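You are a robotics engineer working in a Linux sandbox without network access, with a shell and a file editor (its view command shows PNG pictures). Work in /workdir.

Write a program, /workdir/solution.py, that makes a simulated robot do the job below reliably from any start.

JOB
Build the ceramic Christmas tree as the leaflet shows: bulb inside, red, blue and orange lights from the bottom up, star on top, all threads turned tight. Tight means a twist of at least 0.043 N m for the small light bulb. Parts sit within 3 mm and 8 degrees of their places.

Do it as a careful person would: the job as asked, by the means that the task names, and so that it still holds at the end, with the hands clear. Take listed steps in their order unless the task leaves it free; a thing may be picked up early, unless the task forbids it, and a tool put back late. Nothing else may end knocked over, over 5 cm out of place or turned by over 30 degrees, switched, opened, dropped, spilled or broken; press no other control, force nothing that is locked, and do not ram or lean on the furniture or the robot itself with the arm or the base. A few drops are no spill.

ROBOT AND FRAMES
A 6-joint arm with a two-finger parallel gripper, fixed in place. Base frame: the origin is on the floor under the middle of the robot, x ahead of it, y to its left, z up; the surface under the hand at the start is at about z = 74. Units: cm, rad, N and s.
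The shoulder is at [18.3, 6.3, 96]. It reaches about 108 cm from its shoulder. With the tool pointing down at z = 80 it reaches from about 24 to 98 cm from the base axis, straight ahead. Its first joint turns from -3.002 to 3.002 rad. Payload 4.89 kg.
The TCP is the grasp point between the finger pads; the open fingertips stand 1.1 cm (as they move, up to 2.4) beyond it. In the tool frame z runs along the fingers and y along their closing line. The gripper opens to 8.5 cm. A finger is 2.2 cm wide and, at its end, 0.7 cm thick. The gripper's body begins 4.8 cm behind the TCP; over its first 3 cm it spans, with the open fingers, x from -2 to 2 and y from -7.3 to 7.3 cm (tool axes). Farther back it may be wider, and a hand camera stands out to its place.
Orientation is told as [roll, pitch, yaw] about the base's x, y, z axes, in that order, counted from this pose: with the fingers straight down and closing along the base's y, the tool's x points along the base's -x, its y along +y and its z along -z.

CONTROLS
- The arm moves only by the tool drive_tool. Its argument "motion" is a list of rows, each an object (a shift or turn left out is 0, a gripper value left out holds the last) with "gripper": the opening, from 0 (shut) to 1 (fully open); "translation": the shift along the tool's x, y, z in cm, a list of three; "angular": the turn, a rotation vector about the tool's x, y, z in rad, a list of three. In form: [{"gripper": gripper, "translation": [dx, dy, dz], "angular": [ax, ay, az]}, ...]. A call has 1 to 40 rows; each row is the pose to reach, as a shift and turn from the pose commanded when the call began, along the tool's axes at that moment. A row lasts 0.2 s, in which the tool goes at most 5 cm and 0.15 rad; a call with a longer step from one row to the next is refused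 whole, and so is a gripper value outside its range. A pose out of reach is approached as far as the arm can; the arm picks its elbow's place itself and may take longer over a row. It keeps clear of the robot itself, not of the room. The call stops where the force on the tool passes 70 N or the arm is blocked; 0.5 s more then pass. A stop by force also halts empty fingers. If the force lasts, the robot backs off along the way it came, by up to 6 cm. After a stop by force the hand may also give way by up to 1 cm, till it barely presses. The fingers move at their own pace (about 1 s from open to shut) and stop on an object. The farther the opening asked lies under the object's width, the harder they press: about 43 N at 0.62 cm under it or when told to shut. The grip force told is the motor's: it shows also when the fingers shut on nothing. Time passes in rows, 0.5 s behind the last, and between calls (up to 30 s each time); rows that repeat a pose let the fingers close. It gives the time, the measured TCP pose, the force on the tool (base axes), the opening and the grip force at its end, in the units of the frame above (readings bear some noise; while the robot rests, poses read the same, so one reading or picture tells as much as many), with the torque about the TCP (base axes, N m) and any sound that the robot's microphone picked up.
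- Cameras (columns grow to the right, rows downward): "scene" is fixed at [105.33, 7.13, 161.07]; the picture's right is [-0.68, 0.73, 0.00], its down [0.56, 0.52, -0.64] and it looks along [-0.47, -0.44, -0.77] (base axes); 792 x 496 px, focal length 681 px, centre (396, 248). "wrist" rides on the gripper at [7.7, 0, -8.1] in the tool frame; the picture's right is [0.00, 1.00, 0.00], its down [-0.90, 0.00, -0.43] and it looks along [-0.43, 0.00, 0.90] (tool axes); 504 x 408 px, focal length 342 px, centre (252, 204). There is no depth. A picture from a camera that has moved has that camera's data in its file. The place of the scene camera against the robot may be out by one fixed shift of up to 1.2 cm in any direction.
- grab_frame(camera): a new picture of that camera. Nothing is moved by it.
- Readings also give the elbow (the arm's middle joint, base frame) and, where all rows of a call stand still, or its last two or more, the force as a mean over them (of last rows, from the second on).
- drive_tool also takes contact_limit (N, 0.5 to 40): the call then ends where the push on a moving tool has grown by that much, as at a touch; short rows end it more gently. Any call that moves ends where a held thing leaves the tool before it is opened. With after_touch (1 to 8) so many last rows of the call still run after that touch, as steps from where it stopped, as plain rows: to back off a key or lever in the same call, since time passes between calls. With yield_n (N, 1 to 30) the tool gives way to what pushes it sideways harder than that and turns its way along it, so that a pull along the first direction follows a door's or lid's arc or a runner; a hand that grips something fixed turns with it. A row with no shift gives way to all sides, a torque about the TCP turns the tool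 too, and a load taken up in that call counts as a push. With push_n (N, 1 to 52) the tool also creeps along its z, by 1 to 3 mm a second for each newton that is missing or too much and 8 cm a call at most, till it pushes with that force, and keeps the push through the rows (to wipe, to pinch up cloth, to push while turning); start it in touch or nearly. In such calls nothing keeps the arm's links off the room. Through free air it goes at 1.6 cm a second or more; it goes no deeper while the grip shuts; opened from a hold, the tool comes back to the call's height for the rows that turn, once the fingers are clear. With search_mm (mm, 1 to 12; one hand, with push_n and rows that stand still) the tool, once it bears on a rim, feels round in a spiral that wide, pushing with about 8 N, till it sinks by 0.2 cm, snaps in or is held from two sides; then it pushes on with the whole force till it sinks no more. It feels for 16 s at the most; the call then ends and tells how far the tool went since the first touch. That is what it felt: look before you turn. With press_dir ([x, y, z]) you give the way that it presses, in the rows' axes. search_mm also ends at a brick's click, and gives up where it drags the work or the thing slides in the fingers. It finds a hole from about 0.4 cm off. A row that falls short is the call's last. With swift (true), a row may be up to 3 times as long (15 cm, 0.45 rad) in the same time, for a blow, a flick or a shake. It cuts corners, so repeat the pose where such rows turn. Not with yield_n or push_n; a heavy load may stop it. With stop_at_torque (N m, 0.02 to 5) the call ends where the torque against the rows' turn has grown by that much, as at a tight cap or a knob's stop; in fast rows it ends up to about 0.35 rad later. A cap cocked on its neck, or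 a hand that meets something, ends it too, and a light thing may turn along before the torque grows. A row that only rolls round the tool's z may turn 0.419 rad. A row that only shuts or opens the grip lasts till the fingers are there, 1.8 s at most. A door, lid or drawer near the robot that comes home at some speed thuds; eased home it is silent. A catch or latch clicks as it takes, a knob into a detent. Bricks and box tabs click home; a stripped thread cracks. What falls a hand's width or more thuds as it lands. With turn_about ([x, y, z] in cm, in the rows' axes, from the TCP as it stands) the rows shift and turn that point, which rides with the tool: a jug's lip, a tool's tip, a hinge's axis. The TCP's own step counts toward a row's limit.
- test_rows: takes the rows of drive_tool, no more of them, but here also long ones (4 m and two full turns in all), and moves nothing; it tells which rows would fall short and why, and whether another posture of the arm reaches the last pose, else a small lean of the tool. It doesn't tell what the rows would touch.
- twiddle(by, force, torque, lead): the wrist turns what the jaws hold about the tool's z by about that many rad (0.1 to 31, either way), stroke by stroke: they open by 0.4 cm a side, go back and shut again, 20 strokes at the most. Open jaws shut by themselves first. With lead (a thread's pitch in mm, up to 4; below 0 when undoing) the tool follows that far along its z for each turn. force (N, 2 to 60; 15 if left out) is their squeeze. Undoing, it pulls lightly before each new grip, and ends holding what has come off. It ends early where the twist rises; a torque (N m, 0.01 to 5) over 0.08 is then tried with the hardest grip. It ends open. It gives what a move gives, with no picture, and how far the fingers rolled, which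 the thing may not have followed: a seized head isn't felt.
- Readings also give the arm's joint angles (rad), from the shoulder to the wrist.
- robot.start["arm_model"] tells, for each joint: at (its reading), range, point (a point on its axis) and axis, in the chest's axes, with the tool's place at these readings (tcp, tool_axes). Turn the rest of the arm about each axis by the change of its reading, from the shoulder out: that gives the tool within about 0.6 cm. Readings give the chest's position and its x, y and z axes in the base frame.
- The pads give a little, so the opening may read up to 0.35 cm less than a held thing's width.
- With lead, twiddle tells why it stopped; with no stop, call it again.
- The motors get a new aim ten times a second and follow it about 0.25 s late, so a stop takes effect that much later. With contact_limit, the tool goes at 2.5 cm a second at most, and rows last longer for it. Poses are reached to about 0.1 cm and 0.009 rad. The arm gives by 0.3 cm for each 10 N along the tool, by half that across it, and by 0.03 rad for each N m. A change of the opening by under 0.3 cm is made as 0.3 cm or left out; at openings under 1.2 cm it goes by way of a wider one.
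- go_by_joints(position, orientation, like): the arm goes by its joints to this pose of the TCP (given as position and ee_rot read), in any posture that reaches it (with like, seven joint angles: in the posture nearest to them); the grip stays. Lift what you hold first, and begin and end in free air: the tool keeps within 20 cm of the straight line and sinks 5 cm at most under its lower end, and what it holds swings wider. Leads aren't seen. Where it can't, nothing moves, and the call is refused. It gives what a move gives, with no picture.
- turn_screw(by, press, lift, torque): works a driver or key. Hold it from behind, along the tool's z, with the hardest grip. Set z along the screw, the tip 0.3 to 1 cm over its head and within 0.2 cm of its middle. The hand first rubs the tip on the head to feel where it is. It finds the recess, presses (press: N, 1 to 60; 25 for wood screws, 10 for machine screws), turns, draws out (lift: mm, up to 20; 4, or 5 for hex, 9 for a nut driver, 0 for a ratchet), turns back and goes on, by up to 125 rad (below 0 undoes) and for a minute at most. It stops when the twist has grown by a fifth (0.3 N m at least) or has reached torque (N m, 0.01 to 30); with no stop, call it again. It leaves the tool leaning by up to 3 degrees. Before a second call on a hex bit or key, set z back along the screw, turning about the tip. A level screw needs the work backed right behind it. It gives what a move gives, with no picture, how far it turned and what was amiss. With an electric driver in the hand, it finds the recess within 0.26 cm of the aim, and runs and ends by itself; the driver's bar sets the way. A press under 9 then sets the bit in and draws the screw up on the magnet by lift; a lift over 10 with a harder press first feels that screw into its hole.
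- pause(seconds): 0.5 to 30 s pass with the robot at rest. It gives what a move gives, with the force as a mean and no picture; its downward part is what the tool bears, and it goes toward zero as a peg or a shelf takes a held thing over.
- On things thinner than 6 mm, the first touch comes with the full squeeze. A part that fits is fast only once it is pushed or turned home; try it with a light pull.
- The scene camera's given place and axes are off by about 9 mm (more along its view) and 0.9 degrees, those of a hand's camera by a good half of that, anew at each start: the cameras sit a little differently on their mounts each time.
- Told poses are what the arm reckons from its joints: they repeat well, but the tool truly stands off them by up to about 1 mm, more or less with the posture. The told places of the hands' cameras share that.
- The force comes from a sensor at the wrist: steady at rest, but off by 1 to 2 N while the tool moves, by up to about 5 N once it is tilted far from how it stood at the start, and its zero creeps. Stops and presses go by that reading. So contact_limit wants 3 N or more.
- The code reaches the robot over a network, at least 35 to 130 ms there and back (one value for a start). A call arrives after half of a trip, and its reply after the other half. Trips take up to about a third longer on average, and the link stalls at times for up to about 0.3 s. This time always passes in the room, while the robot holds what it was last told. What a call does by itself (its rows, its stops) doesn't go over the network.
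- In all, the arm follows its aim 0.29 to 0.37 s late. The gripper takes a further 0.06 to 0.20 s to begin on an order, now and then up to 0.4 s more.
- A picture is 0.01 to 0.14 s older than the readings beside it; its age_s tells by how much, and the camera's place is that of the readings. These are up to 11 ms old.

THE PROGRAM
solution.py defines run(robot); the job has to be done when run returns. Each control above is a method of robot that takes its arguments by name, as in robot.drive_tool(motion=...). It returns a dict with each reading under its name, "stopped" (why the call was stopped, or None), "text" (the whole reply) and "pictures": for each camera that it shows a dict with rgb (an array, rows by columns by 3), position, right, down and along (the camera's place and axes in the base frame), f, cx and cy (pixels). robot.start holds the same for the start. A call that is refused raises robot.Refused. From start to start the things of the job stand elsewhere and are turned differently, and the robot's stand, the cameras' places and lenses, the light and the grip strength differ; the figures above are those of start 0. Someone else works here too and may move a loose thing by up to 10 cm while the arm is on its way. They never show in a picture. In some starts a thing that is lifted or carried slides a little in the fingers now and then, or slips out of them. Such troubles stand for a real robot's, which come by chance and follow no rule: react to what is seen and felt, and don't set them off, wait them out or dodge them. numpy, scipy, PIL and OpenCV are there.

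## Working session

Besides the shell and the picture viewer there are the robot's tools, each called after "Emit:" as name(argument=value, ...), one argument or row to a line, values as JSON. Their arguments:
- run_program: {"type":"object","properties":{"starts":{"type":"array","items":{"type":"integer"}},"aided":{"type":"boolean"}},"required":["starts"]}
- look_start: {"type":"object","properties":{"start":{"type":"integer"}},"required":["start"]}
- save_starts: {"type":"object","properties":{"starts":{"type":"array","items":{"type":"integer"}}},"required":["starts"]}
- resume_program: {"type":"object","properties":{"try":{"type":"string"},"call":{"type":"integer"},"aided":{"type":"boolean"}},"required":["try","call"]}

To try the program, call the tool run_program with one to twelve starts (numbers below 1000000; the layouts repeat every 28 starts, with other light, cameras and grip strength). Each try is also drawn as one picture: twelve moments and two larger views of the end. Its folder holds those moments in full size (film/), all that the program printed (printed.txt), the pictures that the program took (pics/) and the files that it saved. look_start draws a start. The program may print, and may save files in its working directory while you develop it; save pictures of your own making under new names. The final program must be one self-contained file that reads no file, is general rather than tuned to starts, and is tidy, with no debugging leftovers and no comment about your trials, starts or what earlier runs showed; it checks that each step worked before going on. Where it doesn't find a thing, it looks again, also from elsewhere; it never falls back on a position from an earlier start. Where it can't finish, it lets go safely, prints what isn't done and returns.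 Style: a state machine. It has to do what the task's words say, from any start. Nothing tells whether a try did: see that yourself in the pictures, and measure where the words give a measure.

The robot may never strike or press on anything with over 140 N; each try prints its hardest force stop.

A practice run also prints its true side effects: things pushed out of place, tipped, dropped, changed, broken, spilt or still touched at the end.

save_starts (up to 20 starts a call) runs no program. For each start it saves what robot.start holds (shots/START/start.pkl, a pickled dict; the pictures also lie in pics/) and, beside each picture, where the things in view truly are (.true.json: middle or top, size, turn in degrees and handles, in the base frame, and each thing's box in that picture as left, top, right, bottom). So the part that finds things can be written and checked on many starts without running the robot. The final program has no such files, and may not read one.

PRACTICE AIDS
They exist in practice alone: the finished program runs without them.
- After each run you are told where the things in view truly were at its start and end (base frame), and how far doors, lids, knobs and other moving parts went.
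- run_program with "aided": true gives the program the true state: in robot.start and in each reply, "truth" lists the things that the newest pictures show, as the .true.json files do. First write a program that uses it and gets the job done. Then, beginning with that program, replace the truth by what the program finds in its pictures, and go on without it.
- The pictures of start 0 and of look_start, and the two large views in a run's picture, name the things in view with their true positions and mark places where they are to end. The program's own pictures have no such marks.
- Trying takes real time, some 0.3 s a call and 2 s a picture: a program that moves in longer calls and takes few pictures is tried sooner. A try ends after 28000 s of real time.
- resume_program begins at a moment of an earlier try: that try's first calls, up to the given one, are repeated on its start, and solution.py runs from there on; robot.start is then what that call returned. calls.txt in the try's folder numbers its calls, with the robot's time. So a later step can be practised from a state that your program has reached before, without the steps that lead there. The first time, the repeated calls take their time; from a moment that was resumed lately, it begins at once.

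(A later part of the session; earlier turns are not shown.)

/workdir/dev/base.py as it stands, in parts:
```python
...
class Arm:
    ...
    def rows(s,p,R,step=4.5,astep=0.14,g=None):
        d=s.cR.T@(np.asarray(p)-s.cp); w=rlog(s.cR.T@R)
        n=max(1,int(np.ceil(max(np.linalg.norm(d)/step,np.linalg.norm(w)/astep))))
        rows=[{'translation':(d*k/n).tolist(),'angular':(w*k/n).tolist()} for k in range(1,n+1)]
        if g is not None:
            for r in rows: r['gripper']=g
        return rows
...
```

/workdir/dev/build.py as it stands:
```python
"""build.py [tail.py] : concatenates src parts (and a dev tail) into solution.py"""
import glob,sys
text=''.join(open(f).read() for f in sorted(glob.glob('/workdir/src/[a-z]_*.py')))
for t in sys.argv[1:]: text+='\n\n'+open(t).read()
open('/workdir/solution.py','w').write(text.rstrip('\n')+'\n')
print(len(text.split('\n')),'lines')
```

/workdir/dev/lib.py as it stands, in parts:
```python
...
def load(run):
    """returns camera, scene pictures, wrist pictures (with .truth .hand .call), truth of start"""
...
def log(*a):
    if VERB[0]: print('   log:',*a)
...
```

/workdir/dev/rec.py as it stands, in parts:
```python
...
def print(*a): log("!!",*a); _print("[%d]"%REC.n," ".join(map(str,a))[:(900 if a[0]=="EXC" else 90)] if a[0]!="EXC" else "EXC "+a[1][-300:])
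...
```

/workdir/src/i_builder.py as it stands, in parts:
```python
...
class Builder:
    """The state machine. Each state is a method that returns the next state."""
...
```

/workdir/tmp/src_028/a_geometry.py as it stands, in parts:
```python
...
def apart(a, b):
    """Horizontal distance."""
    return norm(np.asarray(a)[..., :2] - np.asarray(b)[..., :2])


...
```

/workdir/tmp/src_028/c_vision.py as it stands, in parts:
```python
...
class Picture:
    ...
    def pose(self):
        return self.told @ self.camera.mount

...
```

```bash
cd /workdir; cat src/d_arm.py
```

```text
# ---------------------------------------------------------------------------------------------
# The room that the arm takes
# ---------------------------------------------------------------------------------------------

ARM_BASE = np.array([6.0, 0.0, 96.0])
UPPER_ARM, FOREARM = 42.5, 39.2
WRIST_SIDE, WRIST_BACK, HAND_LENGTH = 13.4, 10.0, 24.22
FULL_OPENING = 8.5
WRIST_CAMERA = Pose([7.7, 0.0, -8.1], np.array([[0.0, -0.902, -0.431], [1.0, 0.0, 0.0],
                                                [0.0, -0.431, 0.902]]))


def fingertip(opening):
    """How far the fingers stand out beyond the TCP."""
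    return np.sqrt(5.7 ** 2 - (opening / 2 - 0.6) ** 2) - 3.3


def finger_pieces(opening):
    """Corner points of the convex pieces of both fingers, in the tool frame."""
    inner, tip = opening / 2, fingertip(opening)
    pad = [(inner, tip), (inner + 0.75, tip), (inner + 1.35, tip - 0.7), (inner, tip - 4.0),
           (inner + 1.35, tip - 4.0)]
    links = [(inner + 0.3, tip - 3.7), (inner + 3.5, tip - 4.0), (7.0, -6.0), (0.5, -6.0)]
    return [np.array([[x, side * y, z] for x in (-half, half) for y, z in piece])
            for side in (-1, 1) for piece, half in ((pad, 1.1), (links, 1.95))]


@functools.lru_cache(maxsize=64)
def hand_balls(opening):
    """Spheres (x, y, z, radius) that cover the hand, in the tool frame."""
    inner, tip = opening / 2, fingertip(opening)
    knuckle, elbow = (inner + 2.6, tip - 4.9), (5.5 + 0.1 * opening, -6.2)
    finger = [((inner + 0.35, tip - 0.33), (inner + 0.35, tip - 3.4), 0.42, (-0.77, 0.0, 0.77)),
              ((inner + 0.85, tip - 1.2), (inner + 0.85, tip - 3.8), 0.6, (-0.58, 0.58)),
              ((inner + 1.2, tip - 4.6), knuckle, 1.15, (-1.1, 1.1)),
              (knuckle, elbow, 1.25, (-1.0, 1.0)),
              ((1.3, -6.0), (inner + 1.2, tip - 4.6), 1.15, (-1.1, 1.1)),
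              ((1.2, -6.9), (4.8, -7.6), 2.4, (0.0,))]
    balls = [(x, side * y, z, radius) for start, end, radius, columns in finger
             for y, z in line(start, end, 1.3 * radius) for x in columns for side in (-1, 1)]
    balls += [(0.0, 0.0, z, 4.4) for z in (-11.2, -13.5)]
    balls += [(x, 0.0, z, 2.1) for x in (7.5, 9.0) for z in (-8.7, -10.2)] + [(5.2, 0, -12, 2.0)]
    balls += [(-4.2, y, z, 1.7) for y in (-0.9, 0.9) for z in (-8.9, -11.0)]
    return np.array(balls)


class Posture:
    """How the arm stands for each of a list of tool poses."""

    LINK_RADIUS = 5.4

    def __init__(self, poses):
        self.p = np.array([pose.p for pose in poses])
        self.R = np.array([pose.R for pose in poses])
        axis = self.R[:, :, 2]
        wrist = self.p - HAND_LENGTH * axis
        distance = np.maximum(apart(wrist, ARM_BASE), WRIST_SIDE + 1.0)
        self.pan = bearing((wrist - ARM_BASE).T) - np.arcsin(WRIST_SIDE / distance)
        ahead = np.c_[np.cos(self.pan), np.sin(self.pan), np.zeros(len(poses))]
        left = np.cross(UP, ahead)
        back = unit(np.cross(left, axis))
        self.roll = np.arctan2(-np.sum(back * self.R[:, :, 1], 1), np.sum(back * self.R[:, :, 0], 1))
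        corner = wrist + WRIST_BACK * back
        end = corner - WRIST_SIDE * left
        span = norm(end - ARM_BASE)
        rise = np.arctan2(end[:, 2] - ARM_BASE[2], np.sum((end - ARM_BASE) * ahead, 1)) + np.arccos(
            np.clip((UPPER_ARM ** 2 + span ** 2 - FOREARM ** 2) / (2 * UPPER_ARM * span), -1, 1))
        elbow = ARM_BASE + UPPER_ARM * (np.cos(rise)[:, None] * ahead + np.sin(rise)[:, None] * UP)
        self.links = np.stack([end + (elbow - end) * share for share in (0.15, 0.3, 0.45, 0.6)]
                              + [corner - left * step for step in (0.0, 4.5, 9.0, 14.0)]
                              + [wrist + back * step for step in (5.0, 11.5)]
                              + [wrist + axis * step for step in (-1.5, 3.0, 7.0)], 1)
        # What is left, roughly in cm, before a joint limit or a singular posture is met.
        self.spare = np.min([UPPER_ARM + FOREARM - 0.6 - span, span - 22.0, distance - 24.0,
                             30.0 * (0.88 - np.abs(np.sum(axis * left, 1))),
                             15.0 * (2.95 - np.abs(self.roll))], 0)


class Fence:
    """The part of the floor plan in which no wall can stand: the table and a convex area."""

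    CELL = 0.5
    CORNER = ARM_BASE[:2] - 160.0

    def __init__(self, table, area, margin):
        self.table = table
        plan = np.zeros((640, 640), np.uint8)
        for points in (table, area):
            paint_hull(plan, (points - self.CORNER) / self.CELL)
        inside, outside = (cv2.distanceTransform(part, cv2.DIST_L2, 5) for part in (plan, 1 - plan))
        self.depths = (inside - outside) * self.CELL - margin

    def depth(self, points):
        cells = np.clip((points[..., :2] - self.CORNER) / self.CELL + 0.5, 0, 639).astype(int)
        return self.depths[cells[..., 1], cells[..., 0]]


class Obstacles:
    """Points on things, a level below which nothing may go, and a fence that keeps off walls."""

    FAR = 3.0

    def __init__(self, points, floor, fence):
        self.points, self.floor, self.fence = cKDTree(points), floor, fence

    def ball_gaps(self, centres, radii, raised=0.0):
        """The least gap for each row of spheres, up to FAR."""
        radii = np.broadcast_to(radii, centres.shape[1])
        gaps = np.minimum(centres[..., 2] - self.floor - raised, self.fence.depth(centres))
        for group in (radii < 1.5, radii >= 1.5):
            if group.any():
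                gaps[:, group] = np.minimum(gaps[:, group], self.points.query(
                    centres[:, group], distance_upper_bound=radii[group].max() + self.FAR)[0])
        return np.minimum((gaps - radii).min(1), self.FAR)

    def gaps(self, poses, opening, load=None, raised=0.0):
        """The room left round arm, hand and load at each pose; -inf where it is out of reach."""
        posture, balls = Posture(poses), hand_balls(round(opening, 1))
        if load is not None:
            balls = np.vstack([balls, np.c_[load.pose @ load.kind.balls[:, :3],
                                            load.kind.balls[:, 3]]])
        gaps, able = np.full(len(poses), -np.inf), posture.spare > 0
        if able.any():
            centres = posture.p[able, None] + balls[:, :3] @ posture.R[able].transpose(0, 2, 1)
            gaps[able] = np.minimum(self.ball_gaps(centres, balls[:, 3], raised),
                                    self.ball_gaps(posture.links[able], Posture.LINK_RADIUS, raised))
        return gaps

    def in_sight(self, eyes, targets, skip=1.5):
        """Whether each line of sight is free, up to `skip` before its target."""
        eyes, targets = np.broadcast_arrays(np.atleast_2d(eyes), np.atleast_2d(targets))
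        steps = np.arange(skip, 30.0, 0.7)[:, None]
        spots = targets[:, None] + unit(eyes - targets)[:, None] * steps
        blocked = np.isfinite(self.points.query(spots, distance_upper_bound=0.55)[0])
        return ~(blocked & (steps[:, 0] < norm(eyes - targets)[:, None])).any(1)


# ---------------------------------------------------------------------------------------------
# Paths. A station is (x, y, z, heading, lean, side lean), the heading unwound as the wrist is.
# ---------------------------------------------------------------------------------------------

def station(pose):
    posture = Posture([pose])
    heading, pitch, side = Rotation.from_matrix(pose.R @ FINGERS_DOWN).as_euler("ZYX")
    unwound = posture.pan[0] - posture.roll[0]
    return np.r_[pose.p, unwound + wrap(heading - unwound), -pitch, side]


def poses_at(stations):
    turns = Rotation.from_euler("ZYX", stations[:, 3:] * [1.0, -1.0, 1.0]).as_matrix()
    return [Pose(place, turn @ FINGERS_DOWN) for place, turn in zip(stations[:, :3], turns)]


def effort(a, b):
    """About how far the parts of the hand move between stations."""
    return norm((a - b) * [1.0, 1.0, 1.0, 9.0, 20.0, 20.0])


def detour_stations(start, goal, table, keep_lean):
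    """Stations over both ends and round the middle of a way."""
    stations = []
    for end in (start, goal):
        inward = np.r_[unit((ARM_BASE - end[:3]) * [1.0, 1.0, 0.0]), 0.0, 0.0, 0.0]
        back = np.r_[-poses_at(end[None])[0].axis, 0.0, 0.0, 0.0]
        stations += [end + back * step for step in (4.0, 10.0)]
        stations += [end + np.eye(6)[2] * rise + inward * rise * slope
                     for rise in (2.5, 5.0, 9.0, 14.0, 20.0, 28.0) for slope in (0.0, 0.5)]
    spread = np.random.default_rng(0)
    for _ in range(110):
        middle = start + (goal - start) * spread.uniform()
        middle[:2] += spread.normal(0.0, 11.0, 2)
        middle[2] = max(middle[2], table + spread.uniform(8.0, 36.0))
        if not keep_lean:
            middle[3] = start[3] + (goal[3] - start[3]) * spread.uniform()
            middle[4:] *= spread.integers(2)
        stations.append(middle)
    return np.array(stations)


def find_path(start, goal, obstacles, opening, load=None):
    """Stations that lead from one pose to another with room to spare, or None."""
    ends = np.array([station(start), station(goal)])
    keep_lean = load is not None and load.kind in (TREE, FOOT)

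    def gaps(stations):
        return obstacles.gaps(poses_at(stations), opening, load, raised)

    def roomy(stations, margin):
        """Near a tight end less room is asked for."""
        away = effort(stations[:, None], ends)
        needed = np.minimum(at_ends + 0.5 * away, 0.85 * np.maximum(at_ends, 0) + 0.1 * away) - 0.1
        return (gaps(stations) >= np.minimum(needed.min(1), margin)) | (away[:, 0] < 1.5)

    bare = Obstacles(ARM_BASE[None], obstacles.floor, obstacles.fence)
    raised = np.clip(bare.gaps([start, goal], opening, load).min() - 0.5, 0.0, 2.5)
    at_ends = gaps(ends)
    if not np.isfinite(at_ends[1]):
        return None
    at_ends[0] = at_ends[0] if np.isfinite(at_ends[0]) else 0.5
    detours = detour_stations(*ends, obstacles.floor, keep_lean)
    for margin in (2.0, 0.7):
        nodes = np.vstack([ends, detours[roomy(detours, margin)]])
        costs, passed = effort(nodes[:, None], nodes) + 6.0, set()
        if load is not None:    # what slips out should land on the table
            brink = np.clip(8.0 - depth_within(obstacles.fence.table, nodes[:, :3]), 0.0, 12.0)
            costs += 3.0 * (brink[:, None] + brink)
        for _ in range(300):
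            lengths, towards = dijkstra(costs, indices=1, return_predecessors=True)
            if not np.isfinite(lengths[0]):
                break
            way = [0]
            while way[-1] != 1:
                way.append(towards[way[-1]])
            for a, b in zip(way, way[1:]):
                count = int(effort(nodes[a], nodes[b]) / 1.2) + 2
                if (a, b) not in passed and not roomy(np.linspace(nodes[a], nodes[b], count),
                                                      margin).all():
                    costs[a, b] = costs[b, a] = np.inf
                    break
                passed.add((a, b))
            else:
                return nodes[way]
    return None


# ---------------------------------------------------------------------------------------------
# The arm
# ---------------------------------------------------------------------------------------------

class Arm:
    """Moves the hand, takes pictures and keeps the newest readings."""

    def __init__(self, robot):
        self.robot = robot
        self.camera, self.scene_camera = Camera(), Camera()
        self.load = None        # the Thing in the fingers, its pose in the tool frame
        self.aim = None         # the tool axes last commanded
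        self.note(robot.start)

    def note(self, reply):
        turn = Rotation.from_euler("xyz", reply["ee_rot"]).as_matrix()
        self.pose = Pose(reply["position"], turn @ FINGERS_DOWN)
        self.opening = float(np.clip(reply["opening"], 0.0, FULL_OPENING))
        self.grip_force = reply["grip_force"]
        self.force = np.array(reply.get("mean force", reply["contact_force"]), float)
        if self.aim is None or norm(rotation_vector(self.aim.T @ self.pose.R)) > 0.012:
            self.aim = self.pose.R
        return reply

    def follow(self, stations, pace, touch=None):
        """Go straight from station to station, `pace` cm a row. True if ended by a touch."""
        poses = []
        for a, b in zip(stations, stations[1:]):
            count = int(max(norm((b - a)[:3]) / pace,
                            np.abs(b - a)[3:].sum() / min(0.135, 0.05 * pace))) + 1
            poses += poses_at(np.linspace(a, b, count + 1)[1:])
            poses += poses[-1:]
        poses += poses[-1:]
        origin = Pose(self.pose.p, self.aim)
        options = {} if touch is None else {"contact_limit": touch}
        while poses:
            rows = []
            while poses and len(rows) < 40 and (not rows or norm(np.array(rows[-1]["angular"])) < 2.8):
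                last = poses.pop(0)
                step = origin.inverse() @ last
                rows.append({"translation": step.p.tolist(),
                             "angular": rotation_vector(step.R).tolist()})
            origin, self.aim = last, last.R
            stop = self.note(self.robot.drive_tool(motion=rows, **options))["stopped"]
            if stop and touch is not None and "as was asked" in stop:
                return True
            if stop:
                raise Setback("the arm stopped: " + stop)
        return False

    def move(self, goal, pace=1.5, touch=None):
        return self.follow([station(Pose(self.pose.p, self.aim)), station(goal)], pace, touch)

    def shift(self, offset, pace=1.5, touch=None):
        return self.move(Pose(self.pose.p + offset, self.aim), pace, touch=touch)

    def travel(self, goal, obstacles, opening=None):
        if not self.try_travel(goal, obstacles, opening):
            raise Setback("no free way for the arm")

    def try_travel(self, goal, obstacles, opening=None):
        """Go to a pose by a way that keeps clear of everything; False if there is none."""
        if opening is not None and opening < self.opening - 0.3:
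            self.grip(opening)
        path = find_path(self.pose, goal, obstacles, self.opening, self.load)
        if path is None:
            return False
        heavy = self.load is not None and self.load.kind in (TREE, FOOT)
        self.follow(path, 1.8 if heavy else 4.4 if self.load is None else 3.5)
        if opening is not None and opening > self.opening + 0.3:
            self.grip(opening)
        return True

    def grip(self, opening):
        self.note(self.robot.drive_tool(motion=[{"gripper": opening / FULL_OPENING}] * 2))

    def picture(self):
        data = self.robot.grab_frame(camera="wrist")["pictures"]["wrist"]
        return Picture(data, self.camera, [self.pose @ piece for piece in finger_pieces(self.opening)])

    def scene_picture(self):
        return Picture(self.robot.grab_frame(camera="scene")["pictures"]["scene"], self.scene_camera)
```

```bash
cd /workdir; cat > dev/x_chaos.py <<'EOF'
# practice only: lets go of carried parts now and then, to exercise the recovery
CHAOS=dict(light=0.25,star=0.9,bulb=0.6,foot=0.0,tree=0.0); MOST=dict(light=3,star=1,bulb=1,foot=1,tree=1)
class Clumsy:
    def __init__(s,robot):
        s.r=robot; s.start=robot.start; s.Refused=robot.Refused; s.b=None; s.count=collections.Counter(); s.seen=None
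        s.rng=np.random.default_rng(int(abs(robot.start['position'][0])*1000)+7)
    def __getattr__(s,n): return getattr(s.r,n)
    def drive_tool(s,motion,**kw):
        arm=s.b.arm; load=arm.load
        if load is not None and not kw and len(motion)>6 and load is not s.seen and 'translation' in motion[0]:
            k=load.kind.name.split()[-1]
            P=arm.pose@np.array([r['translation'] for r in motion])
            far=np.nonzero(apart(P,s.b.hand.taken_from.p)>4.5)[0]; far=far[far<len(motion)-3]
            if len(far)>2:
                s.seen=load
                if s.count[k]<MOST[k] and s.rng.uniform()<CHAOS[k]:
                    s.count[k]+=1; cut=s.rng.choice(far); rows=[dict(r) for r in motion[:min(cut+3,38)]]; w=s.b.hand.width
                    for r in rows[min(cut,36):]: r['gripper']=min(1,(w+0.8)/8.5)
                    s.r.drive_tool(motion=rows+rows[-1:]*2)
                    rep=dict(s.r.drive_tool(motion=[{'gripper':max(w-load.kind.squeeze,0)/8.5}]*2)); rep['stopped']='PRACTICE DROP of the '+k+' at z %.0f'%rep['position'][2]
                    return rep
        return s.r.drive_tool(motion=motion,**kw)
def run(robot):
    c=Clumsy(robot); c.b=Builder(c); c.b.run()
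EOF
python dev/build.py dev/x_chaos.py dev/rec.py; python -c "import solution"
```

```text
2595 lines
```

Emit:
run_program(
  starts=[114,132],
  aided=true,
)

```text
start 114: the program ran to its end; ended at 1872 s after 853 calls; force stops 0; side effects: none; picture: runs/033_start114/film.png
truly, at the start (base frame, cm): ceramic tree foot middle [67.4, -51.9, 76.8], turned 24.0 degrees; ceramic tree middle [94.4, -48.7, 83.9], turned 167.0 degrees; red peg light middle [55.8, -36.0, 75.9], turned -8.0 degrees; red peg light middle [63.6, -34.9, 75.9], turned 44.0 degrees; red peg light middle [47.0, -51.0, 76.7], turned -146.0 degrees; red peg light middle [36.3, -29.9, 75.9], turned -142.0 degrees; blue peg light middle [29.4, -57.0, 75.9], turned -166.0 degrees; blue peg light middle [56.8, -65.1, 75.9], turned -16.0 degrees; blue peg light middle [80.6, -47.5, 75.9], turned 61.0 degrees; blue peg light middle [28.1, -45.9, 75.9], turned 169.0 degrees; orange peg light middle [44.9, -60.5, 75.9], turned 113.0 degrees; orange peg light middle [25.3, -40.0, 75.9], turned -27.0 degrees; orange peg light middle [30.0, -27.3, 75.9], turned 107.0 degrees; orange peg light middle [61.9, -27.2, 75.9], turned -148.0 degrees; tree star middle [51.2, -60.1, 78.1], turned -176.0 degrees; small light bulb middle [47.4, -29.4, 75.1], turned 145.0 degrees
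truly, at the end (base frame, cm): ceramic tree foot middle [63.3, -49.4, 76.8], turned 16.0 degrees; ceramic tree middle [63.1, -49.4, 87.5], turned 150.0 degrees; red peg light middle [67.3, -42.2, 81.9], turned -82.0 degrees; red peg light middle [55.9, -45.2, 81.9], turned 59.0 degrees; red peg light middle [70.3, -53.5, 81.9], turned 44.0 degrees; red peg light middle [59.0, -56.6, 81.9], turned 3.0 degrees; blue peg light middle [64.0, -43.1, 86.9], turned -94.0 degrees; blue peg light middle [69.3, -50.2, 86.9], turned -146.0 degrees; blue peg light middle [56.9, -48.6, 86.9], turned -175.0 degrees; blue peg light middle [62.3, -55.7, 86.9], turned 49.0 degrees; orange peg light middle [58.9, -50.5, 91.5], turned -177.0 degrees; orange peg light middle [62.0, -45.1, 91.5], turned 30.0 degrees; orange peg light middle [64.3, -53.7, 91.5], turned -144.0 degrees; orange peg light middle [67.3, -48.3, 91.5], turned 81.0 degrees; tree star middle [48.0, -29.3, 74.6], turned 89.0 degrees; peg light holder middle [41.5, -43.5, 75.0], turned 180.0 degrees
[74] insert_bulb: the arm stopped: PRACTICE DROP of the bulb at z 84
[423] fit_light: the arm stopped: PRACTICE DROP of the light at z 93
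[535] fit_light: the arm stopped: PRACTICE DROP of the light at z 85
[584] fit_light: the arm stopped: PRACTICE DROP of the light at z 84
[709] fit_star: the arm stopped: PRACTICE DROP of the star at z 104
[782] fit_star: the fingers did not close on the star
[849] fit_star: there is no free spot for the star
[849] put_away: the hand does not get at the board
[849] recover: there is no free spot for the star
[849] put_away: the hand does not get at the board
[849] recover: there is no free spot for the star
[849] put_away: the hand does not get at the board
[849] recover: there is no free spot for the star
[849] put_away: the hand does not get at the board
[849] recover: there is no free spot for the star
[849] put_away: the hand does not get at the board
[849] give_up: there is no free spot for the star
[853] Not done: star (place 13).
cpu 160 calls 853

start 132: the program ran to its end; ended at 2106 s after 980 calls; force stops 0; side effects: none; picture: runs/033_start132/film.png
truly, at the start (base frame, cm): ceramic tree foot middle [65.2, -60.9, 76.8], turned -173.0 degrees; ceramic tree middle [87.1, -53.7, 83.9], turned 168.0 degrees; red peg light middle [54.3, -58.6, 75.9], turned -18.0 degrees; red peg light middle [52.4, -63.8, 75.9], turned 30.0 degrees; red peg light middle [49.0, -74.5, 75.9], turned -41.0 degrees; red peg light middle [20.9, -62.8, 75.9], turned -58.0 degrees; blue peg light middle [20.9, -51.5, 75.9], turned 2.0 degrees; blue peg light middle [50.1, -57.7, 75.9], turned -11.0 degrees; blue peg light middle [51.9, -46.9, 75.9], turned -62.0 degrees; blue peg light middle [60.2, -45.3, 75.9], turned 162.0 degrees; orange peg light middle [38.3, -61.4, 76.6], turned 87.0 degrees; orange peg light middle [62.1, -74.6, 75.9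], turned -52.0 degrees; orange peg light middle [45.3, -43.0, 75.9], turned 131.0 degrees; orange peg light middle [28.6, -78.8, 75.9], turned -90.0 degrees; tree star middle [42.3, -68.0, 78.1], turned 152.0 degrees; small light bulb middle [19.9, -39.7, 75.1], turned -58.0 degrees
truly, at the end (base frame, cm): ceramic tree foot middle [64.2, -52.0, 76.8], turned -169.0 degrees; ceramic tree middle [64.1, -52.0, 87.5], turned 149.0 degrees; red peg light middle [71.3, -56.3, 81.9], turned 127.0 degrees; red peg light middle [57.0, -47.8, 81.9], turned 67.0 degrees; red peg light middle [68.4, -44.8, 81.9], turned -95.0 degrees; red peg light middle [59.9, -59.2, 81.9], turned 113.0 degrees; blue peg light middle [63.3, -58.3, 86.9], turned 154.0 degrees; blue peg light middle [65.1, -45.8, 86.9], turned -41.0 degrees; blue peg light middle [59.0, -45.5, 74.6], turned -75.0 degrees; blue peg light middle [57.9, -51.1, 86.9], turned 164.0 degrees; orange peg light middle [62.1, -74.6, 75.9], turned -52.0 degrees; orange peg light middle [45.3, -43.0, 75.9], turned 131.0 degrees; orange peg light middle [28.6, -78.8, 75.9], turned -90.0 degrees; tree star middle [42.3, -68.0, 78.1], turned 152.0 degrees; peg light holder middle [36.4, -53.5, 75.0], turned 178.0 degrees; star holder middle [42.3, -68.0, 75.0], turned 152.0 degrees
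[143] insert_bulb: the arm stopped: PRACTICE DROP of the bulb at z 83
[381] fit_light: the arm stopped: PRACTICE DROP of the light at z 91
[424] fit_light: the red light is not where it was
[496] fit_light: the arm stopped: PRACTICE DROP of the light at z 91
[575] fit_light: the blue light is not where it was
[642] fit_light: the arm stopped: PRACTICE DROP of the light at z 91
[735] fit_light: the hand does not get at the blue light
[775] fit_light: the hand does not get at the blue light
[813] fit_light: the hand does not get at the blue light
[856] fit_light: the hand does not get at the blue light
[896] fit_light: the hand does not get at the blue light
[939] fit_light: the hand does not get at the blue light
[979] fit_light: the hand does not get at the blue light
[980] Not done: blue light (place 8), orange light (place 9), orange light (place 10), orange li
cpu 202 calls 980
```

```bash
cd /workdir; ls runs | tail -4; sed -n '/\[70[0-9]\]/,$p' runs/033_start114/log.txt | cut -c1-200; sed -n 700,853p runs/033_start114/calls.txt | cut -c1-150 | tail -90
```

```text
027_start38
032_start105
033_start114
033_start132
[709] !! fit_star: the arm stopped: PRACTICE DROP of the star at z 104
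[709] STATE recover
[710] STATE survey
[752] STATE decide
[752] STATE fit_star
[782] !! fit_star: the fingers did not close on the star
[782] STATE recover
[783] STATE survey
[824] STATE decide
[824] STATE fit_star
[849] !! fit_star: there is no free spot for the star
[849] STATE recover
[849] !! put_away: the hand does not get at the board
[849] !! recover: there is no free spot for the star
[849] STATE recover
[849] !! put_away: the hand does not get at the board
[849] !! recover: there is no free spot for the star
[849] STATE recover
[849] !! put_away: the hand does not get at the board
[849] !! recover: there is no free spot for the star
[849] STATE recover
[849] !! put_away: the hand does not get at the board
[849] !! recover: there is no free spot for the star
[849] !! put_away: the hand does not get at the board
[849] !! give_up: there is no free spot for the star
[853] !! Not done: star (place 13).
764 1677.0 s grab_frame
765 1680.7 s drive_tool
766 1683.2 s drive_tool
767 1683.3 s grab_frame
768 1685.0 s drive_tool
769 1688.1 s drive_tool
770 1689.6 s drive_tool
771 1690.8 s drive_tool
772 1691.9 s drive_tool
773 1693.0 s drive_tool
774 1694.2 s drive_tool
775 1697.0 s drive_tool
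776 1698.4 s drive_tool
777 1699.7 s drive_tool
778 1701.0 s drive_tool
779 1707.0 s drive_tool
780 1708.5 s drive_tool
781 1710.3 s drive_tool
782 1712.1 s drive_tool
783 1713.7 s drive_tool
784 1716.5 s drive_tool
785 1716.6 s grab_frame
786 1720.1 s drive_tool
787 1722.0 s drive_tool
788 1722.2 s grab_frame
789 1724.4 s drive_tool
790 1724.5 s grab_frame
791 1728.2 s drive_tool
792 1728.3 s grab_frame
793 1732.1 s drive_tool
794 1732.2 s grab_frame
795 1734.2 s drive_tool
796 1734.3 s grab_frame
797 1739.4 s drive_tool
798 1739.5 s grab_frame
799 1744.9 s drive_tool
800 1745.0 s grab_frame
801 1748.1 s drive_tool
802 1748.2 s grab_frame
803 1752.6 s drive_tool
804 1752.7 s grab_frame
805 1755.3 s drive_tool
806 1755.4 s grab_frame
807 1760.2 s drive_tool
808 1760.3 s grab_frame
809 1765.6 s drive_tool
810 1765.7 s grab_frame
811 1769.5 s drive_tool
812 1769.6 s grab_frame
813 1773.1 s drive_tool
814 1773.2 s grab_frame
815 1777.6 s drive_tool
816 1777.7 s grab_frame
817 1788.8 s drive_tool
818 1788.8 s grab_frame
819 1792.0 s drive_tool
820 1792.1 s grab_frame
821 1797.3 s drive_tool
822 1797.4 s grab_frame
823 1801.8 s drive_tool
824 1801.9 s grab_frame
825 1803.8 s drive_tool
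826 1803.9 s grab_frame
827 1808.1 s drive_tool
828 1808.2 s grab_frame
829 1812.3 s drive_tool
830 1812.4 s grab_frame
831 1816.6 s drive_tool
832 1816.7 s grab_frame
833 1820.3 s drive_tool
834 1820.4 s grab_frame
835 1824.6 s drive_tool
836 1824.7 s grab_frame
837 1829.0 s drive_tool
838 1832.0 s drive_tool
839 1832.1 s grab_frame
840 1833.7 s drive_tool
841 1836.6 s drive_tool
842 1838.2 s drive_tool
843 1839.5 s drive_tool
844 1840.6 s drive_tool
845 1842.2 s drive_tool
846 1843.7 s drive_tool
847 1845.0 s drive_tool
848 1846.6 s drive_tool
849 1848.9 s drive_tool
850 1864.1 s drive_tool
851 1865.9 s drive_tool
852 1868.2 s drive_tool
853 1872.0 s drive_tool
```

View /workdir/runs/033_start114/film.png

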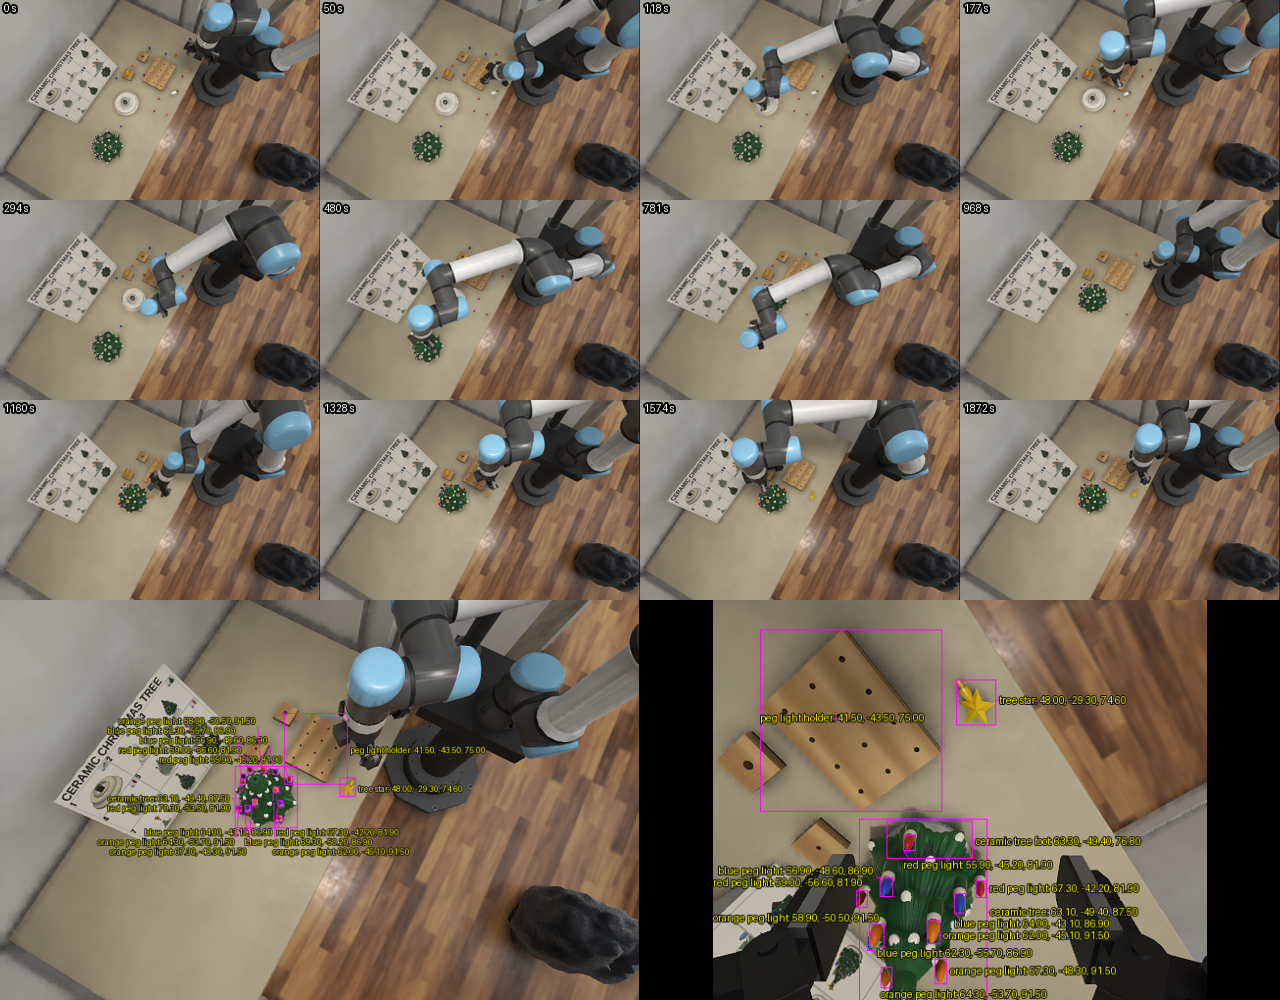

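```bash
cd /workdir; cat src/b_parts.py; cd dev; python - <<'EOF'
import pickle,numpy as np
L=pickle.load(open('../runs/033_start114/log.pkl','rb'))
np.set_printoptions(precision=2,suppress=True,linewidth=170)
for i in list(range(766,786))+list(range(837,854)):
    n,kw,r=L[i]
    star=[t for t in r.get('truth',[]) if 'star' in t.get('name','') and 'holder' not in t['name']]
    print(i,n,len(kw.get('motion',[])),{k:v for k,v in kw.items() if k!='motion'},kw.get('motion',[{}])[0].get('gripper'),r.get('position'),r.get('opening'),r.get('grip_force'),r.get('contact_force'),(r.get('stopped') or '')[:30], [(t['middle'] if 'middle' in t else t) for t in star] if n=='grab_frame' else '')
EOF
python v.py 033_start114 764 767 785 836 839 s=1
```

```text
# ---------------------------------------------------------------------------------------------
# The parts. Each has its origin at its lower end and its z axis upward, as it is when built in.
# ---------------------------------------------------------------------------------------------

# Where the pads take a part: they close along the y axis of `frame`, till they are `width` apart.
Grip = collections.namedtuple("Grip", "frame width")


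class Kind:
    """What a part looks like, what room it takes and how it is held."""

    def __init__(self, name, surface, outline=(), colour=None, spot=0.0, area=(0.0, 0.0),
                 grip_at=0.0, width=0.0, lying_grip=None, room=2.0, squeeze=9.0, balls=(),
                 stem=0.0, weight=0.0):
        self.name = name
        self.surface = surface      # points on its surface
        self.outline = outline      # convex pieces as (corner points, colour)
        self.colour = colour        # the colour by which it is found
        self.spot = spot            # height of the middle of that colour
        self.area = area            # least and most of that colour that a camera sees, cm^2
        self.grip = Grip(Pose(grip_at * UP), width)     # for when it stands
        self.lying_grip = lying_grip
        self.room = room            # how far below its grip the pads may reach
        self.squeeze = squeeze      # how far under its width the fingers are asked to close
        self.balls = np.array(balls, float).reshape(-1, 4)  # spheres that cover it when carried
        self.stem = stem            # length of the end that goes into a hole
        self.weight = weight
        self.firm = max(weight + 1.5, 4.0)      # the push with which it is set down


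class Thing:
    """A part at a place."""

    def __init__(self, kind, pose):
        self.kind = kind
        self.pose = pose

    @property
    def spot(self):
        return self.pose @ (self.kind.spot * UP)

    @property
    def surface(self):
        return self.pose @ self.kind.surface

    @property
    def lies(self):
        return self.pose.tilt > 0.9


def light_kind(colour):
    stem = [(0.2, 0.0), (0.24, 0.1), (0.24, 1.2)]
    head = [(0.52, 1.15), (0.6, 1.6), (0.63, 2.1), (0.58, 2.6), (0.42, 3.15), (0.22, 3.58),
            (0.04, 3.8)]
    return Kind(colour + " light", shell(stem + head, 0.35),
                [(rings(head), colour), (rings(stem), colour)], colour, spot=2.15,
                area=(0.5, 4.6), grip_at=2.15, width=1.28, room=0.75, squeeze=0.53, stem=1.15,
                lying_grip=Grip(Pose(2.3 * UP), 1.28),
                balls=[(0, 0, 0.3, 0.3), (0, 0, 0.8, 0.3), (0, 0, 1.8, 0.7), (0, 0, 3.0, 0.7)])


def bulb_kind():
    thread = [(0.23, 0.02), (0.5, 0.3), (0.54, 0.6), (0.54, 1.6)]
    glass = [(0.57, 1.63), (0.94, 2.2), (1.06, 2.65), (1.11, 3.1), (1.11, 3.5), (1.03, 4.0),
             (0.93, 4.38), (0.59, 4.92), (0.1, 5.16)]
    return Kind("bulb", shell(thread + glass, 0.4),
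                [(rings(glass), "white"), (rings(thread), "brass")], "white", spot=3.3,
                area=(2.5, 10.0), grip_at=3.15, width=2.2, squeeze=0.35, stem=0.9,
                lying_grip=Grip(Pose(3.3 * UP), 2.2),
                balls=[(0, 0, 0.6, 0.65), (0, 0, 1.4, 0.7), (0, 0, 2.8, 1.2), (0, 0, 4.0, 1.2)])


def star_kind():
    """The star lies in its own x-z plane."""
    middle = 4.2 * UP
    stalk = [(0.5, 1.2), (0.6, 1.5), (0.6, 2.6), (0.35, 3.3)]
    pin = [(0.22, 0.0), (0.27, 0.1), (0.27, 1.25)]
    hub = [middle + [0.0, 0.55, 0.0], middle - [0.0, 0.55, 0.0]]

    def corner(step, radius):
        return middle + radius * np.array([np.sin(step * np.pi / 5), 0, np.cos(step * np.pi / 5)])

    rays = [np.array([corner(k - 1, 1.05), corner(k, 2.5), corner(k + 1, 1.05)] + hub)
            for k in range(0, 10, 2)]
    edges = [line(ray[1], other, 0.4) for ray in rays for other in ray]
    return Kind("star", np.vstack(edges + [shell(pin + stalk, 0.4)]),
                [(piece, "yellow") for piece in rays + [rings(stalk), rings(pin)]], "yellow",
                spot=3.7, area=(1.5, 12.0), grip_at=2.35, width=1.2, room=0.7, squeeze=0.6,
                lying_grip=Grip(upright(4.97 * UP, np.pi / 2), 4.76), stem=1.25,
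                balls=[(0, 0, 0.35, 0.35), (0, 0, 1.8, 0.7), (0, 0, 4.2, 2.5)])


SEAT_HEIGHT = 3.55      # the foot's shoulder, which the tree stands on
SOCKET_HEIGHT = 5.7     # rim of the bulb's socket
THREAD_LENGTH = 1.6     # how deep the bulb sits when it is screwed home
FOOT_RADIUS = 7.2


def foot_kind():
    body = [(7.1, 0.0), (FOOT_RADIUS, 0.9), (6.0, SEAT_HEIGHT)]
    top = [(3.35, SEAT_HEIGHT), (3.1, 4.7), (2.8, 4.7), (2.8, 3.6)]
    socket = [(1.2, 3.6), (1.2, SOCKET_HEIGHT)]
    return Kind("foot", shell(body + top + socket + [(0.7, SOCKET_HEIGHT)], 0.5),
                [(rings(body), "white"), (rings(socket), "dark")],
                grip_at=5.1, room=0.7, width=2.4, weight=8.5,
                balls=[(*point, 1.4) for radius in (2.0, 4.0, 6.0) for point in ring(radius, 1.4, 18)])


TREE_HEIGHT = 19.9
TREE_RADIUS = 9.4
TIERS = {"red": (8.27, 3.6, 0.0), "blue": (6.28, 8.64, np.pi / 8),
         "orange": (4.38, 13.24, np.pi / 4)}   # radius, height and bearing of the first socket
SOCKETS = [(colour, radius * level(angle + k * np.pi / 2) + z * UP)
           for colour, (radius, z, angle) in TIERS.items() for k in range(4)]
SOCKET_MOUTHS = np.array([mouth for _, mouth in SOCKETS])
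SOCKET_RADIUS = 0.42


def tree_kind():
    """Four cones of eight branches each, every other one turned by half a branch."""
    surface = [shell([(1.3, 16.4), (1.3, TREE_HEIGHT), (0.6, TREE_HEIGHT)], 0.45)]
    for tier, (radius, low, high) in enumerate([(TREE_RADIUS, 0.0, 5.2), (7.35, 4.8, 10.0),
                                                (5.4, 9.5, 14.4), (3.2, 14.0, 16.8)]):
        for z in line([low], [high], 0.4)[:, 0]:
            corners = ring(radius - max(z - low - 0.9, 0.0) / 1.08, z, 16)
            corners[1 - tier % 2::2, :2] *= 0.79
            surface += [line(a, b, 0.45)[1:] for a, b in zip(corners, np.roll(corners, 1, 0))]
    surface += [place + shell([(0.8, -2.5), (0.75, 0.05)], 0.5) for _, place in SOCKETS]
    neck = rings([(1.28, 17.3), (1.28, 19.7), (1.1, TREE_HEIGHT)])
    crown = rings([(2.7, 15.2), (1.35, 17.5)])
    balls = [(*point, 2.2) for point in ring(7.4, 2.0, 16)]
    balls += [(0, 0, 6.5, 6.5), (0, 0, 11.0, 5.5), (0, 0, 2.0, 2.0)]
    return Kind("tree", np.vstack(surface), [(neck, "green"), (crown, "green")],
                grip_at=18.9, width=2.64, balls=balls, stem=1.15, weight=5.8)


WOOD_HEIGHT = 2.0
BOARD_HOLES = np.array([[x, y, WOOD_HEIGHT] for x in (-6.75, -2.25, 2.25, 6.75)
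                        for y in (-5.0, 0.0, 5.0)])
BOARD_HOLE_RADIUS = 0.35
LEAFLET_SLOPE = np.array([0.0, np.cos(1.08), np.sin(1.08)])
LEAFLET_TREES = [(13.1, 4.1), (0.0, 4.0), (-13.2, 12.6), (0.0, 12.6), (13.2, 11.5), (13.2, 21.0)]
LEAFLET_BLANKS = [(x, up) for x in (-18.5, -6.6, 6.6, 19.0) for up in (4.0, 12.6)]


def on_leaflet(across, up):
    return np.array([across, 0.0, 0.0]) + up * LEAFLET_SLOPE


LEAFLET_FACE = np.vstack([line(on_leaflet(x, 0.0), on_leaflet(x, 30.0), 0.75)
                          for x in np.linspace(-21.0, 21.0, 57)])


def leaflet_kind():
    """Its origin is the middle of the lower edge; it leans back along its own y."""
    stand = [line([x, y, 0.0], [x, y, 1.8 * min(y, 14.0)], 2.0)
             for x in (-21.0, 21.0) for y in np.arange(2.0, 20.0, 2.0)]
    corners = np.array([on_leaflet(x, up) for x in (-21.0, 21.0) for up in (0.0, 29.7)])
    return Kind("leaflet", np.vstack([LEAFLET_FACE] + stand), [(corners, "white")])


LIGHTS = {colour: light_kind(colour) for colour in TIERS}
BULB, STAR, FOOT, TREE = bulb_kind(), star_kind(), foot_kind(), tree_kind()
SMALL_KINDS = [*LIGHTS.values(), BULB, STAR]
BOARD = Kind("board", slab(17.9, 14.3, WOOD_HEIGHT))
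BLOCK = Kind("block", slab(6.0, 6.0, WOOD_HEIGHT), [(slab(6.0, 6.0, WOOD_HEIGHT, 6.0), "wood")])
LEAFLET = leaflet_kind()


766 drive_tool 9 {} None [49.98, -30.09, 82.31] 6.52 0.0 [-0.4, 0.9, -0.4]  
767 grab_frame 0 {'camera': 'wrist'} None None None None None  [{'name': 'tree star', 'centre': [49.5, -29.8, 74.6], 'size': [4.8, 1.2, 6.7], 'yaw': 112.0, 'tilt': 90, 'foot_top_z': [73.5, 75.7]}]
768 drive_tool 4 {} None [49.92, -30.01, 80.91] 6.52 0.0 [0.1, 0.5, 0.8]  
769 drive_tool 12 {'contact_limit': 5.0} None [49.95, -30.03, 76.81] 6.52 0.0 [0.0, 0.7, -0.1]  
770 drive_tool 2 {} 0.6249847300418516 [49.95, -30.03, 76.81] 5.33 0.0 [-0.2, 0.9, 0.4]  
771 drive_tool 2 {} 0.5779259065124398 [49.95, -30.03, 76.81] 4.93 0.2 [-0.1, 0.8, 0.4]  
772 drive_tool 2 {} 0.5308670829830281 [49.95, -30.03, 76.81] 4.54 0.1 [-0.1, 0.9, 0.3]  
773 drive_tool 2 {} 0.4838082594536162 [49.95, -30.03, 76.81] 4.1 0.1 [0.0, 1.0, 0.3]  
774 drive_tool 2 {} 0.4367494359242044 [49.94, -30.04, 76.91] 3.56 4.0 [-1.3, 1.2, 2.3]  
775 drive_tool 2 {} 0.38969061239479263 [49.94, -30.05, 76.97] 4.28 0.2 [-0.1, 1.1, -0.1] stopped in row 2: the held thi 
776 drive_tool 2 {} 0.34263178886538087 [49.94, -30.05, 77.0] 2.92 0.1 [-0.6, 0.9, -0.2]  
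777 drive_tool 2 {} 0.2955729653359691 [49.94, -30.05, 77.0] 2.52 0.0 [-0.5, 0.9, -0.5]  
778 drive_tool 2 {} 0.24851414180655737 [49.95, -30.05, 77.0] 2.12 0.0 [-0.4, 0.9, -0.1]  
779 drive_tool 2 {} 0.2014553182771456 [49.93, -30.06, 77.13] 1.76 0.5 [-0.7, 0.5, 4.0]  
780 drive_tool 2 {} 0.15439649474773387 [50.0, -30.1, 77.26] 1.08 5.0 [-0.5, 0.7, 6.7]  
781 drive_tool 2 {} 0.10733767121832212 [50.01, -30.1, 77.45] 1.01 0.1 [0.1, 1.2, 1.0] stopped in row 2: the held thi 
782 drive_tool 2 {} 0.07058823529411765 [50.01, -30.1, 77.43] 0.58 0.1 [-0.3, 0.8, -0.3]  
783 drive_tool 2 {} 0.2823529411764706 [50.01, -30.1, 77.43] 2.38 0.0 [-0.3, 0.8, -0.5]  
784 drive_tool 10 {} None [49.94, -29.95, 108.92] 2.38 0.1 [-1.0, 0.4, -0.6]  
785 grab_frame 0 {'camera': 'scene'} None None None None None  [{'name': 'tree star', 'centre': [47.8, -29.9, 74.6], 'size': [4.8, 1.2, 6.7], 'yaw': 89.0, 'tilt': 90, 'foot_top_z': [73.5, 75.7]}]
837 drive_tool 2 {} 0.9058823529411765 [48.52, -31.14, 82.8] 7.7 0.1 [-0.7, 0.4, -0.4]  
838 drive_tool 11 {} None [47.71, -30.82, 82.12] 7.7 0.1 [-2.6, 1.1, -0.3]  
839 grab_frame 0 {'camera': 'wrist'} None None None None None  [{'name': 'tree star', 'centre': [47.8, -29.9, 74.6], 'size': [4.8, 1.2, 6.7], 'yaw': 89.0, 'tilt': 90, 'foot_top_z': [73.5, 75.7]}]
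840 drive_tool 4 {} None [47.74, -30.82, 80.65] 7.7 0.1 [-2.1, 0.9, -0.9]  
841 drive_tool 11 {'contact_limit': 5.0} None [47.74, -30.85, 76.65] 7.7 0.1 [-2.6, 0.0, -0.9]  
842 drive_tool 2 {} 0.7176470588235295 [47.74, -30.85, 76.65] 6.12 0.0 [-2.7, 0.0, -0.6]  
843 drive_tool 2 {} 0.6705882352941177 [47.74, -30.85, 76.65] 5.72 0.0 [-2.8, 0.0, -0.5]  
844 drive_tool 2 {} 0.6235294117647059 [47.74, -30.86, 76.66] 5.33 0.1 [-2.6, 0.0, -0.1]  
845 drive_tool 2 {} 0.5764705882352941 [47.75, -30.9, 76.63] 4.72 0.1 [-2.0, -1.0, 1.7]  
846 drive_tool 2 {} 0.5294117647058822 [47.69, -30.81, 76.63] 4.54 0.1 [-2.1, 0.5, -0.8]  
847 drive_tool 2 {} 0.48235294117647043 [47.69, -30.81, 76.63] 4.1 0.1 [-2.2, 0.4, -0.9]  
848 drive_tool 2 {} 0.4352941176470586 [47.69, -30.82, 76.65] 3.89 17.0 [-2.3, 0.5, -0.6]  
849 drive_tool 8 {} None [47.81, -30.89, 82.07] 3.89 16.4 [-2.3, -0.3, -1.2]  
850 drive_tool 35 {'contact_limit': 4.0} None [47.73, -30.93, 76.67] 3.89 16.0 [-2.9, 0.4, -0.4] stopped in row 29: the force o 
851 drive_tool 2 {} 0.9058823529411765 [47.73, -30.93, 76.67] 7.67 0.2 [-2.8, 0.4, -0.9]  
852 drive_tool 8 {} None [47.82, -30.85, 81.69] 7.67 0.0 [-2.9, 0.8, -1.3]  
853 drive_tool 15 {} None [47.91, -30.81, 109.01] 7.67 0.1 [-1.2, 0.6, 0.0]  
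```

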